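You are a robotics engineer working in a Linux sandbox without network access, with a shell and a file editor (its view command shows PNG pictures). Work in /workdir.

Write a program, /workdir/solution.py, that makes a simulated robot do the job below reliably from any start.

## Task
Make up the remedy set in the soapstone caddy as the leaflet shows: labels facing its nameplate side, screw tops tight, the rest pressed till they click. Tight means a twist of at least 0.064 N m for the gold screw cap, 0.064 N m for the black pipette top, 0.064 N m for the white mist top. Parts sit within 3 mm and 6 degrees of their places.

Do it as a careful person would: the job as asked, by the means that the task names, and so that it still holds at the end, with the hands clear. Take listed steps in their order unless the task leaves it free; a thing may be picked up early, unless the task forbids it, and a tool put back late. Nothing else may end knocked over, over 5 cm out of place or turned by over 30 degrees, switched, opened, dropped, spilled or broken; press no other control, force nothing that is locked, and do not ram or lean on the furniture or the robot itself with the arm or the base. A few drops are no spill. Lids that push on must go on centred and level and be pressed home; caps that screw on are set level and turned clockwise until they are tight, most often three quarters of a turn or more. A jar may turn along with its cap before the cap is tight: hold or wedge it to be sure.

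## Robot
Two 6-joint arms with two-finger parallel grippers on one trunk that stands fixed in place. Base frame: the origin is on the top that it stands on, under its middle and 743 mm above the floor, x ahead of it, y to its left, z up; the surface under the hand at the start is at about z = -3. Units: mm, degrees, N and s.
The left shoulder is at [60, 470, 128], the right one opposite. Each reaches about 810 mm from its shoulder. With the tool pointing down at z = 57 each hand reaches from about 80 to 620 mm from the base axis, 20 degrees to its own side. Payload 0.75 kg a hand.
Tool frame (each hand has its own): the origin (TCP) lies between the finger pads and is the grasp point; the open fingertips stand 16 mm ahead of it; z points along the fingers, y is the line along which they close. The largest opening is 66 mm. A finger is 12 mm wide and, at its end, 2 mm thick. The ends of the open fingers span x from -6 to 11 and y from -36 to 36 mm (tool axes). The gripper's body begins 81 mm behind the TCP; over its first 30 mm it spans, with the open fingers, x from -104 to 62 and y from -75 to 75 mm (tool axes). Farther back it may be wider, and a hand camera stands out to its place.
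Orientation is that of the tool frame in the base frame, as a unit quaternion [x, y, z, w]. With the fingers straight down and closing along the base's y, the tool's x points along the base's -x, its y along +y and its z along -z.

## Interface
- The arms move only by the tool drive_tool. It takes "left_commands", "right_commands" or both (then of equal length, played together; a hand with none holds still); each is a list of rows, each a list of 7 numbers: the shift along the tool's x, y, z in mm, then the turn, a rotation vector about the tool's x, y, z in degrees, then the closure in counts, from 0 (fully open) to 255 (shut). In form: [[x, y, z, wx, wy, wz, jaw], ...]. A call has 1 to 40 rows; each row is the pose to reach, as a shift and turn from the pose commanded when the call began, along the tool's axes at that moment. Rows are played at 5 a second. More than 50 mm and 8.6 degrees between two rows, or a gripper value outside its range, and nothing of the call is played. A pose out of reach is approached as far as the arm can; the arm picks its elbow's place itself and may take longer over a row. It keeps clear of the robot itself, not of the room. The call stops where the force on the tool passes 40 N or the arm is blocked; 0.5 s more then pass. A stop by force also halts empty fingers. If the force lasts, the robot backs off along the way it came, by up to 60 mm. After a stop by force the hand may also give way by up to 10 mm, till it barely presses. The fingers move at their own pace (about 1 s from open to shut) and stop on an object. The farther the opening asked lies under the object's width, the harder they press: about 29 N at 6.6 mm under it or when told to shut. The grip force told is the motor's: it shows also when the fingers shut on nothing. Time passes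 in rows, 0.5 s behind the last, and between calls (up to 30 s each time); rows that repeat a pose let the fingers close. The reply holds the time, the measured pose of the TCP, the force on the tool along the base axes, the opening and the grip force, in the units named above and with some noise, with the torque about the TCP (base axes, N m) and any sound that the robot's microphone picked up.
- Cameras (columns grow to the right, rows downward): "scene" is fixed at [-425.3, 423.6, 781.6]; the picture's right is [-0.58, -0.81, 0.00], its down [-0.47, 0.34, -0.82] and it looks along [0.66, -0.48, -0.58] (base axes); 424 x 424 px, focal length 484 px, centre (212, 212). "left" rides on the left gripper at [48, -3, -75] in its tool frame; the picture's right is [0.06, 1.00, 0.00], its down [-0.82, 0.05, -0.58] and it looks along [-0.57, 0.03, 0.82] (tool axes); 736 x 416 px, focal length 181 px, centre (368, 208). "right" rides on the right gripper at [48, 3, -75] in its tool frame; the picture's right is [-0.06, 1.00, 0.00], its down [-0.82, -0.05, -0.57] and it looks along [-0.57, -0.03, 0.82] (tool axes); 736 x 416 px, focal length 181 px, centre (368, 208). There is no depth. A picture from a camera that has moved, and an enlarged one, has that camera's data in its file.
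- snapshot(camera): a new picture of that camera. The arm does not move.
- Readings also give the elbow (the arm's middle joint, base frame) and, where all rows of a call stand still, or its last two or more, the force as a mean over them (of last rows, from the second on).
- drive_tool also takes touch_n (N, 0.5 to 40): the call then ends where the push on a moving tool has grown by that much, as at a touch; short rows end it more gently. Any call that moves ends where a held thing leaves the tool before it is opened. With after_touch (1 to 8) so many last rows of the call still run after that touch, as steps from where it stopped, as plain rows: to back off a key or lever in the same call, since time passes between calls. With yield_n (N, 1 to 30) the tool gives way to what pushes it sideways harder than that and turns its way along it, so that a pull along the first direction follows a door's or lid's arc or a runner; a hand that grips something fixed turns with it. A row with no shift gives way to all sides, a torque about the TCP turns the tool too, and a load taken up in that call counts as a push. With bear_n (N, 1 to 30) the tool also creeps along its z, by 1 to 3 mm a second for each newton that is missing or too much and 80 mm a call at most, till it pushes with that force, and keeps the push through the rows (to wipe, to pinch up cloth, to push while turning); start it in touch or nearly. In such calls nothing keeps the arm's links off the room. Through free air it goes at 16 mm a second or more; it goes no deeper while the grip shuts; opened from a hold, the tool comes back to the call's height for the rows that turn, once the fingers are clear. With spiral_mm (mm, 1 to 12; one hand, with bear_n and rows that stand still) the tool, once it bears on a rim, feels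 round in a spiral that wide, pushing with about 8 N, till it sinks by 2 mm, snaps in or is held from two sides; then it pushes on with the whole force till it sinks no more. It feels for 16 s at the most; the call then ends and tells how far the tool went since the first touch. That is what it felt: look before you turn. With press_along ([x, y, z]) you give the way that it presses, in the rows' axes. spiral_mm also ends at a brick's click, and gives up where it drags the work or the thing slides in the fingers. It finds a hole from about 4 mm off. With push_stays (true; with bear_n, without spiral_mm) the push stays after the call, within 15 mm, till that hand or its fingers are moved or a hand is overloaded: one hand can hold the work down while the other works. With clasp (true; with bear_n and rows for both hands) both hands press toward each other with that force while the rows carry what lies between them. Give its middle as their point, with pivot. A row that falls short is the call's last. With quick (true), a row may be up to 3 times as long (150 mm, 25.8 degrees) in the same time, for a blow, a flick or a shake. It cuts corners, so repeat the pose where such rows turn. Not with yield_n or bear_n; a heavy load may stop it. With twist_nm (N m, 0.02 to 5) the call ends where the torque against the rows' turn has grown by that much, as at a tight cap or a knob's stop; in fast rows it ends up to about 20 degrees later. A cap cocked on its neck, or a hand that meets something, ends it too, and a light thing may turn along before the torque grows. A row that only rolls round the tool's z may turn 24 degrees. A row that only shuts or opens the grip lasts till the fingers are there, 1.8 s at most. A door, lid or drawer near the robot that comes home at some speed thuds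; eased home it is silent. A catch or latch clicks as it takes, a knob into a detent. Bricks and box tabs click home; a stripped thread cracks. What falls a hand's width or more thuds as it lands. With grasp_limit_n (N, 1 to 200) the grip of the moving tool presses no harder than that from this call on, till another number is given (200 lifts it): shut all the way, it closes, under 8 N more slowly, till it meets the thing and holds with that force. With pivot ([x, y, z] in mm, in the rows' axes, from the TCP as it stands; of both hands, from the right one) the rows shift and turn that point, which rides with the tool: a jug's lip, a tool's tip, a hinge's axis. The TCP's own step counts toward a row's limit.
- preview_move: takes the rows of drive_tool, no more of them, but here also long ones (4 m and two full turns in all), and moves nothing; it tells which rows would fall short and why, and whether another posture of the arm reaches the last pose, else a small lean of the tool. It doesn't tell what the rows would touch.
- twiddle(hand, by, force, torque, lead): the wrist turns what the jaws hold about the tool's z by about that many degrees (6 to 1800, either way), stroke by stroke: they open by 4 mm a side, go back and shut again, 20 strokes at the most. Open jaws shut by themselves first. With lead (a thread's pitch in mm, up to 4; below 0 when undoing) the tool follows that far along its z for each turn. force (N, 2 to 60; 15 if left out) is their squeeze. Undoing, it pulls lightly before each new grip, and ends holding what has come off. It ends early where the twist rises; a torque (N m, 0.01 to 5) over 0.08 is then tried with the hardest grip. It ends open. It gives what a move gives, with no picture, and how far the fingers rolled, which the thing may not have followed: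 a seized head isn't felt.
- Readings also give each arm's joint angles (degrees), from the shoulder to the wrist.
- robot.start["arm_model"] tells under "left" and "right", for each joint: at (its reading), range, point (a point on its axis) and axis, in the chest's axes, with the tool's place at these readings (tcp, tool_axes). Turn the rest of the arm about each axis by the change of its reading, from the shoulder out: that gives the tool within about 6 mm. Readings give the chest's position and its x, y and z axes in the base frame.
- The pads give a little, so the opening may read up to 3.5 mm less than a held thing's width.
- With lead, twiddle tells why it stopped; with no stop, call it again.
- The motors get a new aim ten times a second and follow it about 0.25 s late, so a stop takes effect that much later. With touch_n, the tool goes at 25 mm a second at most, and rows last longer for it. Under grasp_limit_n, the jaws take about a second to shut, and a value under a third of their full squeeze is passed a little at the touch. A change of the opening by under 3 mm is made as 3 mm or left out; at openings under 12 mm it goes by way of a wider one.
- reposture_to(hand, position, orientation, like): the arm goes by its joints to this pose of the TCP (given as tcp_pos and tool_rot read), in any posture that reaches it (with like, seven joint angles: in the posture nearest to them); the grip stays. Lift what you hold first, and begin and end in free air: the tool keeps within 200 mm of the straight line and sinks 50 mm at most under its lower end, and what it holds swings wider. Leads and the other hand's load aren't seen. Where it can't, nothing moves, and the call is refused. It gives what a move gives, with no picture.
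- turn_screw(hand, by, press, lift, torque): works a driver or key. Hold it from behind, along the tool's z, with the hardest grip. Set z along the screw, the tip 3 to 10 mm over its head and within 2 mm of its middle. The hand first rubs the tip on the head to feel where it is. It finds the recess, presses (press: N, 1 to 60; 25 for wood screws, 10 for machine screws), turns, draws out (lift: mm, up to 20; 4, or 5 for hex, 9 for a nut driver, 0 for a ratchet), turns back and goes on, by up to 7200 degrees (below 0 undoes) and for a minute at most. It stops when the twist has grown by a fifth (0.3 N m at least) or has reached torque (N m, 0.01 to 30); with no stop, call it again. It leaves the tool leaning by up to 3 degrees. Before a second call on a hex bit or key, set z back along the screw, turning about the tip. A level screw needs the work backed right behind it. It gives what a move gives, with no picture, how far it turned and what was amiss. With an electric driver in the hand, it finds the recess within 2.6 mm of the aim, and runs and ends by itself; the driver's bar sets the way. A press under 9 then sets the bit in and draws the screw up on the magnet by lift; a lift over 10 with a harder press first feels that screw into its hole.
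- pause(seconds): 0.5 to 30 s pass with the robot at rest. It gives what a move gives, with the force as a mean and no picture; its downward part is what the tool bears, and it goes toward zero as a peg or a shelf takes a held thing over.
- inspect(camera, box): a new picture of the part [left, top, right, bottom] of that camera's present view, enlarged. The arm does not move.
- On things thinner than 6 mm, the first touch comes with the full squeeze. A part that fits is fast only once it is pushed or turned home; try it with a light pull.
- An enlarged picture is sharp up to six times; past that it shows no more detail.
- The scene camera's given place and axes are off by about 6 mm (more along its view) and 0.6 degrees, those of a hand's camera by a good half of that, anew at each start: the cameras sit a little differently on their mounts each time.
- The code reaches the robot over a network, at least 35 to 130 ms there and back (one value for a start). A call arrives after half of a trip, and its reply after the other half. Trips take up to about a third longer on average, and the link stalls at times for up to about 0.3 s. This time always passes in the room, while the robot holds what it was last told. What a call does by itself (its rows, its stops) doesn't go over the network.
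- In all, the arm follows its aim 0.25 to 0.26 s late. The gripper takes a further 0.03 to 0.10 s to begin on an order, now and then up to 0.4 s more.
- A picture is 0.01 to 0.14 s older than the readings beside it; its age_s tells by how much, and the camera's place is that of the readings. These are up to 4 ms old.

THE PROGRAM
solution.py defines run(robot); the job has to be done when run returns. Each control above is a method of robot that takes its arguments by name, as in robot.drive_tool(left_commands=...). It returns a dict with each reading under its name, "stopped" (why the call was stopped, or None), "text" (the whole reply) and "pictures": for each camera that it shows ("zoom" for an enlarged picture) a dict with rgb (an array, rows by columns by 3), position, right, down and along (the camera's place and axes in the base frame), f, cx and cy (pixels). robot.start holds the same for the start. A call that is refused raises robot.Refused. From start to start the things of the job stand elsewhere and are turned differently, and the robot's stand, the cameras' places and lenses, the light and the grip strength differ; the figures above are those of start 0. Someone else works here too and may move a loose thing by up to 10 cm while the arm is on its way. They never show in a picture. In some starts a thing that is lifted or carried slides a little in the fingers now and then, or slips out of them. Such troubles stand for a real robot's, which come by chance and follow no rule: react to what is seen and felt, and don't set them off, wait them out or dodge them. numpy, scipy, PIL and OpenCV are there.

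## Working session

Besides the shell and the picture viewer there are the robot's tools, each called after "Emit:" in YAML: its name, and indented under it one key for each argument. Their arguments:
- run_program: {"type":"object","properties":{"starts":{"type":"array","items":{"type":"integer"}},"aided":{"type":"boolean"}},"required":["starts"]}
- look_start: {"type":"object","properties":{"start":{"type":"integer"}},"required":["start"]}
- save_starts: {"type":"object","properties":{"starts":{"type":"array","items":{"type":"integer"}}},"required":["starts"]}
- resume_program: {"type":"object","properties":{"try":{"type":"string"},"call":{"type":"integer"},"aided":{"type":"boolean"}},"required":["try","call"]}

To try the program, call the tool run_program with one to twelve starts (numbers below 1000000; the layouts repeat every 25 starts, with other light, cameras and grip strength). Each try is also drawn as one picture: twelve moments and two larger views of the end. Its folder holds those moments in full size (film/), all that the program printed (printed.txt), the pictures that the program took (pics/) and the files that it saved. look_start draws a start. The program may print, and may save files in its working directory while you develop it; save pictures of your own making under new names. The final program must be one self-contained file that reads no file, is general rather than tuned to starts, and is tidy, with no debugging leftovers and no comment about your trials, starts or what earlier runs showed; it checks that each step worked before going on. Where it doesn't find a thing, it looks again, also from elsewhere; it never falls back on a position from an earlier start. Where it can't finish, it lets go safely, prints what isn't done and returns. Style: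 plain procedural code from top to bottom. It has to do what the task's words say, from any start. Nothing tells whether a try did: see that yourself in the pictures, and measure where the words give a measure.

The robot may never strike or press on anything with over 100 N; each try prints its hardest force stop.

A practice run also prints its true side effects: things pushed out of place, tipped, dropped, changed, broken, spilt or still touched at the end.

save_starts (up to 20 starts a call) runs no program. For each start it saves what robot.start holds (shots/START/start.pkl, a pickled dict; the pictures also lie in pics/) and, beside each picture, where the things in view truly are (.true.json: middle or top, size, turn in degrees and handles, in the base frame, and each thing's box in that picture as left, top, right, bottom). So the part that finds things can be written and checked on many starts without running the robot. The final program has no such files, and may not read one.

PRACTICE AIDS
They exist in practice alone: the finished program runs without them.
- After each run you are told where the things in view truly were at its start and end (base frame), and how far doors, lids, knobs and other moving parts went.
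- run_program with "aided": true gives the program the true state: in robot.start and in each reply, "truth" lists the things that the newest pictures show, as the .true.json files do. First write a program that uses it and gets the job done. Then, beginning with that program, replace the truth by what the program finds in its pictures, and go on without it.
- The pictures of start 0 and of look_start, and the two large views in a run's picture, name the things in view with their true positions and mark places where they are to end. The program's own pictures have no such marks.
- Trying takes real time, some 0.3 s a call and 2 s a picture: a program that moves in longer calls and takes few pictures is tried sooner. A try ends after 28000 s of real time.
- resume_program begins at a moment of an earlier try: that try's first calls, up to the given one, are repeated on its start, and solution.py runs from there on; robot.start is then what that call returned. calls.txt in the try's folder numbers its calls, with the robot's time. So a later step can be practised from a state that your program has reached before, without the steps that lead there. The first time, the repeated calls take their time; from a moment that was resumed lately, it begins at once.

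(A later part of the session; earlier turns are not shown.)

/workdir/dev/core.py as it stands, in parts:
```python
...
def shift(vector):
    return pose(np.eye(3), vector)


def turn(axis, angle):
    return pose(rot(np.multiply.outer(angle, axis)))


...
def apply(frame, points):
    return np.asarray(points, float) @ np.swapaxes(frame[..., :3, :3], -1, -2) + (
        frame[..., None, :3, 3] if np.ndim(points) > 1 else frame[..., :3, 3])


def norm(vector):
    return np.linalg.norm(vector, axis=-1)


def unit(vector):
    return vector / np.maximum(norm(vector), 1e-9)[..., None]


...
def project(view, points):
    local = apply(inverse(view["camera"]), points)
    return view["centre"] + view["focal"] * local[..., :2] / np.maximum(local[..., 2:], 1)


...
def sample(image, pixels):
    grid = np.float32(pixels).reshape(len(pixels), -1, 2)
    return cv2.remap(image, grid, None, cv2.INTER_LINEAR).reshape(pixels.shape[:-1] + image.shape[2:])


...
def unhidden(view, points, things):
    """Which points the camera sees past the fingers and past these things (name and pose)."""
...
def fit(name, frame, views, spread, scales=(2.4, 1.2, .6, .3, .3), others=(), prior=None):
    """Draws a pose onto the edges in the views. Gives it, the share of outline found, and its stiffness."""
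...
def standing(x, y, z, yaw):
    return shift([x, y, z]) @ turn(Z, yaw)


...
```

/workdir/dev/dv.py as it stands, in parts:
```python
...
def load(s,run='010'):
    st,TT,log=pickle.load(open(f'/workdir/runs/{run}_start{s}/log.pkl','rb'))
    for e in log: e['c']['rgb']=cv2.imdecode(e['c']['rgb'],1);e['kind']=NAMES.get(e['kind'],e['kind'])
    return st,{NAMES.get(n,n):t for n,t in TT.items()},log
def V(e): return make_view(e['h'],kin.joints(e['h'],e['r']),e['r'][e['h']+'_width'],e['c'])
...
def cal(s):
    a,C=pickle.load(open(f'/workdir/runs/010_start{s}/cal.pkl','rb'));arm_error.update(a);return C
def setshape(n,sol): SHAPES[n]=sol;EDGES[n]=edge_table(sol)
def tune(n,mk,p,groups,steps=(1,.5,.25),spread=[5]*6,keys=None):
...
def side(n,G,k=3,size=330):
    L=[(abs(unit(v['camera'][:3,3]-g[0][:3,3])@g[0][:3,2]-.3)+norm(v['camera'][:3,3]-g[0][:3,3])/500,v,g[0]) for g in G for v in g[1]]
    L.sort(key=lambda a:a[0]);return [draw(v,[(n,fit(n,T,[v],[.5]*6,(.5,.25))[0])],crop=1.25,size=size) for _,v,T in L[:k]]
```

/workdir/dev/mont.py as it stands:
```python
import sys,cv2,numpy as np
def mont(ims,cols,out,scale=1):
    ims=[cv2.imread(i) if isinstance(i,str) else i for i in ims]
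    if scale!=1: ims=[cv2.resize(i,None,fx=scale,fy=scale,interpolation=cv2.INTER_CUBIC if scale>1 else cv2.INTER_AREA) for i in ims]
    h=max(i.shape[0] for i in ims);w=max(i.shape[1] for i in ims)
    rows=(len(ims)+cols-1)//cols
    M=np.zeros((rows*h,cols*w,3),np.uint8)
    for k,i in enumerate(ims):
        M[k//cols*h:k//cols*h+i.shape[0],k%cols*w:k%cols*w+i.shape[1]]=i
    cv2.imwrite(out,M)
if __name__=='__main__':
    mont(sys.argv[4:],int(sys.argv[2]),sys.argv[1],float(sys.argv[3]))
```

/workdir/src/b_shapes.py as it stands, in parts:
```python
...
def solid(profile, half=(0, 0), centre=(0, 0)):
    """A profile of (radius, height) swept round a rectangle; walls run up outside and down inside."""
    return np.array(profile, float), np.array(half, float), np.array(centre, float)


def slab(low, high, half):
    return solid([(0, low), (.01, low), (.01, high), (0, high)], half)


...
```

View /workdir/v/a.png

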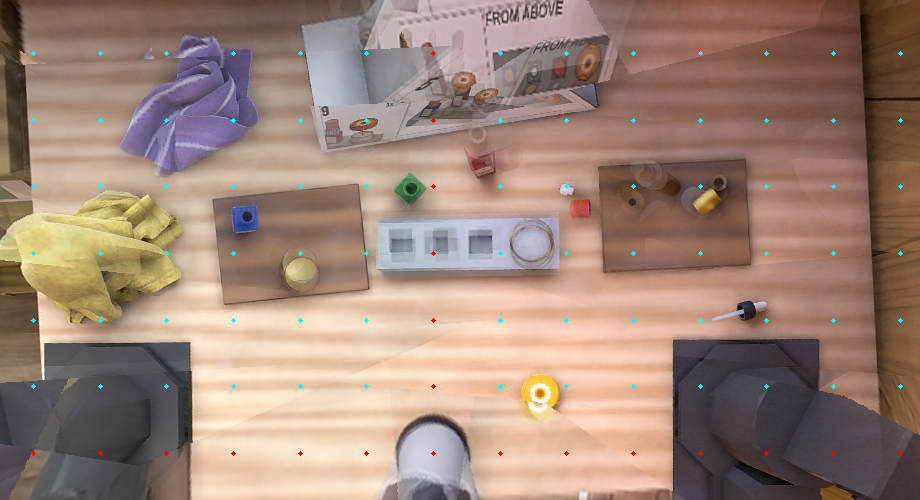

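```bash
cd /workdir/dev; cat > o2.py <<'E'
from dv import *
GL=[];GH=[]
for s in (100,101,102,103,105,106,107,108,109,111):
    st,TT,log=load(s);C=cal(s);vs=[V(e) for e in log if e['kind']=='wide'];z=C[2,3]
    ys=np.arange(-760,-580,2.);out=[]
    for x in (250,450):
        P=np.dstack(np.broadcast_arrays(x+np.arange(-30,30,3)[:,None],ys,z+2));pr=0
        for v in vs[3:6]:
            u=project(v,P)
            if sample(v['open'],u).min()>.99: a=np.log(sample(v['rgb'],u).mean(0)+10);pr=pr+norm(a[2:]-a[:-2])
        out.append(ys[1+np.argmax(pr)])
    print(s,out,end='; ')
    if s in (100,103,105,107):
        t=TT['leaflet'];T=standing(*t['centre'][:2],z,t['yaw'])@shift(-96.5*Y);b=[]
        for al in range(12,40,3):
            L=265/np.cos(np.radians(al));setshape('leaflet',[solid([(0,-.5),(.01,-.5),(.01,0),(0,0)],(210,L/2),(0,L/2))])
            F,sc,_=fit('leaflet',T@turn(X,90-al),vs[::2],[5,5,1,.05,.05,1],(4,3,2,1.5));b.append(round(sc,2))
        print(b)
        t=TT['holder'];T=fit('holder',standing(*t['centre'][:2],z,t['yaw']),vs[:8],[5,5,1,.3,.3,3],(3,2,1))[0]
        GH.append([T,[V(e) for e in log if e['kind']=='mist top'][:4]+vs[3:5]])
def mk(x1,x2,x3,y,r1,r2,r3,h1,h2,h3,b1,b3):
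    return [slab(2,8,(110,80))]+[solid([(r+1,8),(r,8),(r,h),(b,h),(b,h-6)],centre=(x,y)) for x,r,h,b in((x1,r1,h1,b1),(x2,r2,h2,4),(x3,r3,h3,b3))]
tune('holder',mk,dict(x1=-60,x2=0,x3=60,y=42,r1=12,r2=13,r3=10,h1=58,h2=62,h3=22,b1=4,b3=5),GH,(4,2,1,.5),spread=[1,1,1,.2,.2,1])
mont(side('holder',GH,3,450),3,'/workdir/v/a.png')
E
python3 o2.py | sed 's/np.float64//g'
```

```text
100 [(-670.0), (-758.0)]; [(0.45), (0.44), (0.36), (0.37), (0.4), (0.47), (0.61), (0.56), (0.51), (0.46)]
101 [(-682.0), (-758.0)]; 102 [(-654.0), (-666.0)]; 103 [(-622.0), (-758.0)]; [(0.44), (0.45), (0.47), (0.47), (0.5), (0.63), (0.65), (0.6), (0.52), (0.48)]
105 [(-664.0), (-656.0)]; [(0.36), (0.36), (0.4), (0.43), (0.47), (0.55), (0.62), (0.52), (0.47), (0.43)]
106 [(-674.0), (-660.0)]; 107 [(-660.0), (-650.0)]; [(0.46), (0.44), (0.46), (0.49), (0.53), (0.53), (0.63), (0.57), (0.5), (0.47)]
108 [(-646.0), (-622.0)]; 109 [(-658.0), (-650.0)]; 111 [(-636.0), (-758.0)]; holder 4 0.399 {'x1': -56, 'x2': 0, 'x3': 72, 'y': 42, 'r1': 0, 'r2': 13, 'r3': -2, 'h1': 58, 'h2': 62, 'h3': 22, 'b1': 0, 'b3': 5}
holder 2 0.413 {'x1': -56, 'x2': 0, 'x3': 70, 'y': 42, 'r1': 0, 'r2': 13, 'r3': 0, 'h1': 58, 'h2': 62, 'h3': 22, 'b1': 0, 'b3': 5}
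holder 1 0.424 {'x1': -56, 'x2': 0, 'x3': 71, 'y': 43, 'r1': 0, 'r2': 13, 'r3': 0, 'h1': 58, 'h2': 62, 'h3': 23, 'b1': 0, 'b3': 5}
holder 0.5 0.427 {'x1': -56, 'x2': 0.5, 'x3': 71, 'y': 43, 'r1': 0, 'r2': 13, 'r3': 0, 'h1': 58, 'h2': 61.5, 'h3': 22.5, 'b1': 0, 'b3': 5}
```

View /workdir/v/a.png

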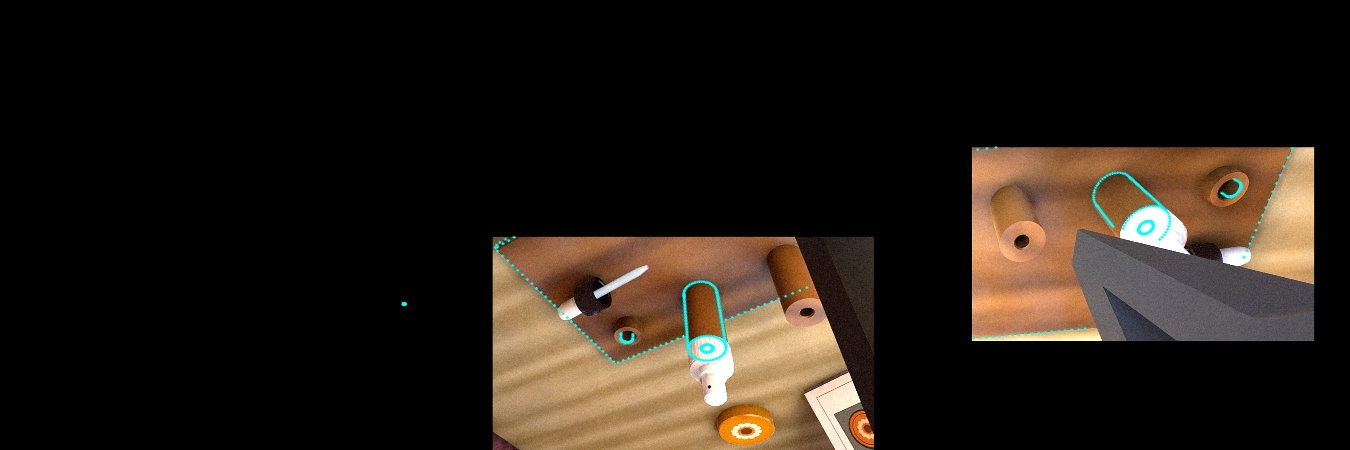

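```bash
cd /workdir/dev; cat > k1.py <<'E'
from dv import *
PT={'roller':[(0,0,10)],'gold cap':[(0,0,17)],'pipette':[(0,0,8),(0,0,30)],'mist top':[(0,0,20)],'dust cap':[(0,0,13)],'lid':[(20,0,12)],'tin':[(0,0,19)],'green bottle':[(0,0,50)],'red bottle':[(0,0,50)],'blue bottle':[(0,0,50)]}
POS={n:{a[0]:a[1] for a in pickle.load(open(f'/tmp/g_{n}.pkl','rb'))} for n in PT};pickle.dump(POS,open('pos.pkl','wb'))
def lc(x): l=np.log(x+6);return np.stack([l[...,0]-l[...,1],l[...,1]-l[...,2],np.log(x.mean(-1)+6)],-1)
D={}
for s in (100,101,102,103,105,106,107,108,109,111):
    st,TT,log=load(s);C=cal(s)
    pts=[(n+str(i),apply(POS[n][s],p)) for n in PT if s in POS[n] for i,p in enumerate(PT[n])]+[('caddy',apply(C,(-6,0,28)))]
    for n in ('holder','board','purple cloth','yellow t-shirt'): pts.append((n,np.array(TT[n]['centre'])*[1,1,.3]-[20,0,0]))
    rng=np.random.default_rng(0)
    for i in range(12): pts.append(('table',np.array([rng.uniform(100,200),rng.uniform(-330,330),0])))
    for e in log:
        if e['kind']!='wide': continue
        v=V(e);cam=v['camera'][:3,3];P=np.c_[rng.uniform(-1,1,(500,2))*200+cam[:2],np.zeros(500)];u=project(v,P)
        ref=np.median(lc(sample(v['rgb'],u)[sample(v['open'],u)>.99]),0);D.setdefault('REF',[]).append(ref)
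        for n,p in pts:
            Q=p+3*np.r_[np.eye(3),-np.eye(3)]
            if unit(cam-p)[2]>.75 and unhidden(v,p+3*(Q-p),()).all(): D.setdefault(n,[]).append(np.median(lc(sample(v['rgb'],project(v,Q))),0)-ref)
for n,a in D.items(): print('%-15s'%n,len(a),*[np.percentile(np.array(a)[:,k],[3,20,50,80,97]) for k in range(3)])
E
python3 k1.py
```

```text
REF             210 [0.04 0.14 0.18 0.24 0.29] [0.02 0.09 0.17 0.26 0.37] [4.28 4.57 4.77 5.   5.19]
caddy           33 [-0.32 -0.26 -0.23 -0.2  -0.18] [-0.34 -0.29 -0.23 -0.19 -0.15] [0.01 0.11 0.18 0.26 0.4 ]
gold cap0       32 [-0.18 -0.07  0.05  0.21  0.55] [0.4  0.55 0.74 0.98 1.45] [-0.78 -0.51 -0.04  0.3   0.54]
dust cap0       24 [0.39 0.68 0.81 1.01 1.12] [-0.38 -0.31 -0.22  0.05  0.15] [-0.57 -0.36 -0.19  0.01  0.24]
red bottle0     23 [-0.    0.59  1.09  1.27  1.56] [-0.43 -0.35 -0.27 -0.13  0.16] [-1.93 -1.1  -0.67 -0.44  0.46]
table           275 [-0.06 -0.03 -0.    0.03  0.06] [-0.04 -0.01  0.01  0.03  0.08] [-0.15  0.01  0.13  0.31  0.55]
holder          26 [-0.05  0.    0.05  0.15  0.25] [-0.2  -0.03  0.06  0.11  0.21] [-0.78 -0.52 -0.17 -0.04  0.04]
pipette0        28 [-0.32 -0.25 -0.19 -0.11 -0.  ] [-0.42 -0.38 -0.3  -0.22 -0.12] [-1.28 -1.06 -0.75 -0.4   0.08]
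pipette1        26 [-0.24 -0.2  -0.16 -0.13 -0.09] [-0.32 -0.23 -0.17 -0.12 -0.08] [0.28 0.44 0.56 0.73 0.99]
mist top0       17 [-0.28 -0.23 -0.17  0.02  0.07] [-0.34 -0.28 -0.17 -0.03  0.07] [-0.22 -0.15  0.11  0.72  0.83]
lid0            25 [0.09 0.18 0.23 0.28 0.31] [0.44 0.68 1.12 1.52 2.04] [-0.29 -0.15  0.05  0.26  0.55]
green bottle0   30 [-1.56 -1.39 -1.17 -0.86 -0.71] [0.04 0.25 0.4  0.51 0.57] [-1.64 -1.23 -0.82 -0.55 -0.45]
tin0            46 [-0.16 -0.13 -0.1  -0.06 -0.03] [0.18 0.26 0.35 0.48 0.54] [0.17 0.32 0.45 0.58 0.63]
board           52 [-0.15 -0.08  0.07  0.12  0.2 ] [-0.11  0.12  0.21  0.3   0.47] [-0.81 -0.63 -0.38  0.28  0.45]
blue bottle0    34 [-0.84 -0.75 -0.63 -0.49 -0.37] [-1.72 -1.29 -1.21 -1.13 -1.03] [-2.07 -1.22 -0.49 -0.31 -0.13]
yellow t-shirt  10 [-0.06 -0.02 -0.01  0.05  0.15] [0.32 0.4  0.43 0.46 0.54] [-0.96 -0.87 -0.26  0.3   0.41]
purple cloth    18 [-0.05 -0.02  0.04  0.07  0.1 ] [-0.79 -0.69 -0.6  -0.54 -0.47] [-0.19 -0.15 -0.1  -0.06  0.04]
roller0         22 [-0.25 -0.22 -0.18 -0.14 -0.12] [-0.36 -0.29 -0.21 -0.16 -0.12] [0.31 0.43 0.57 0.66 0.96]
```

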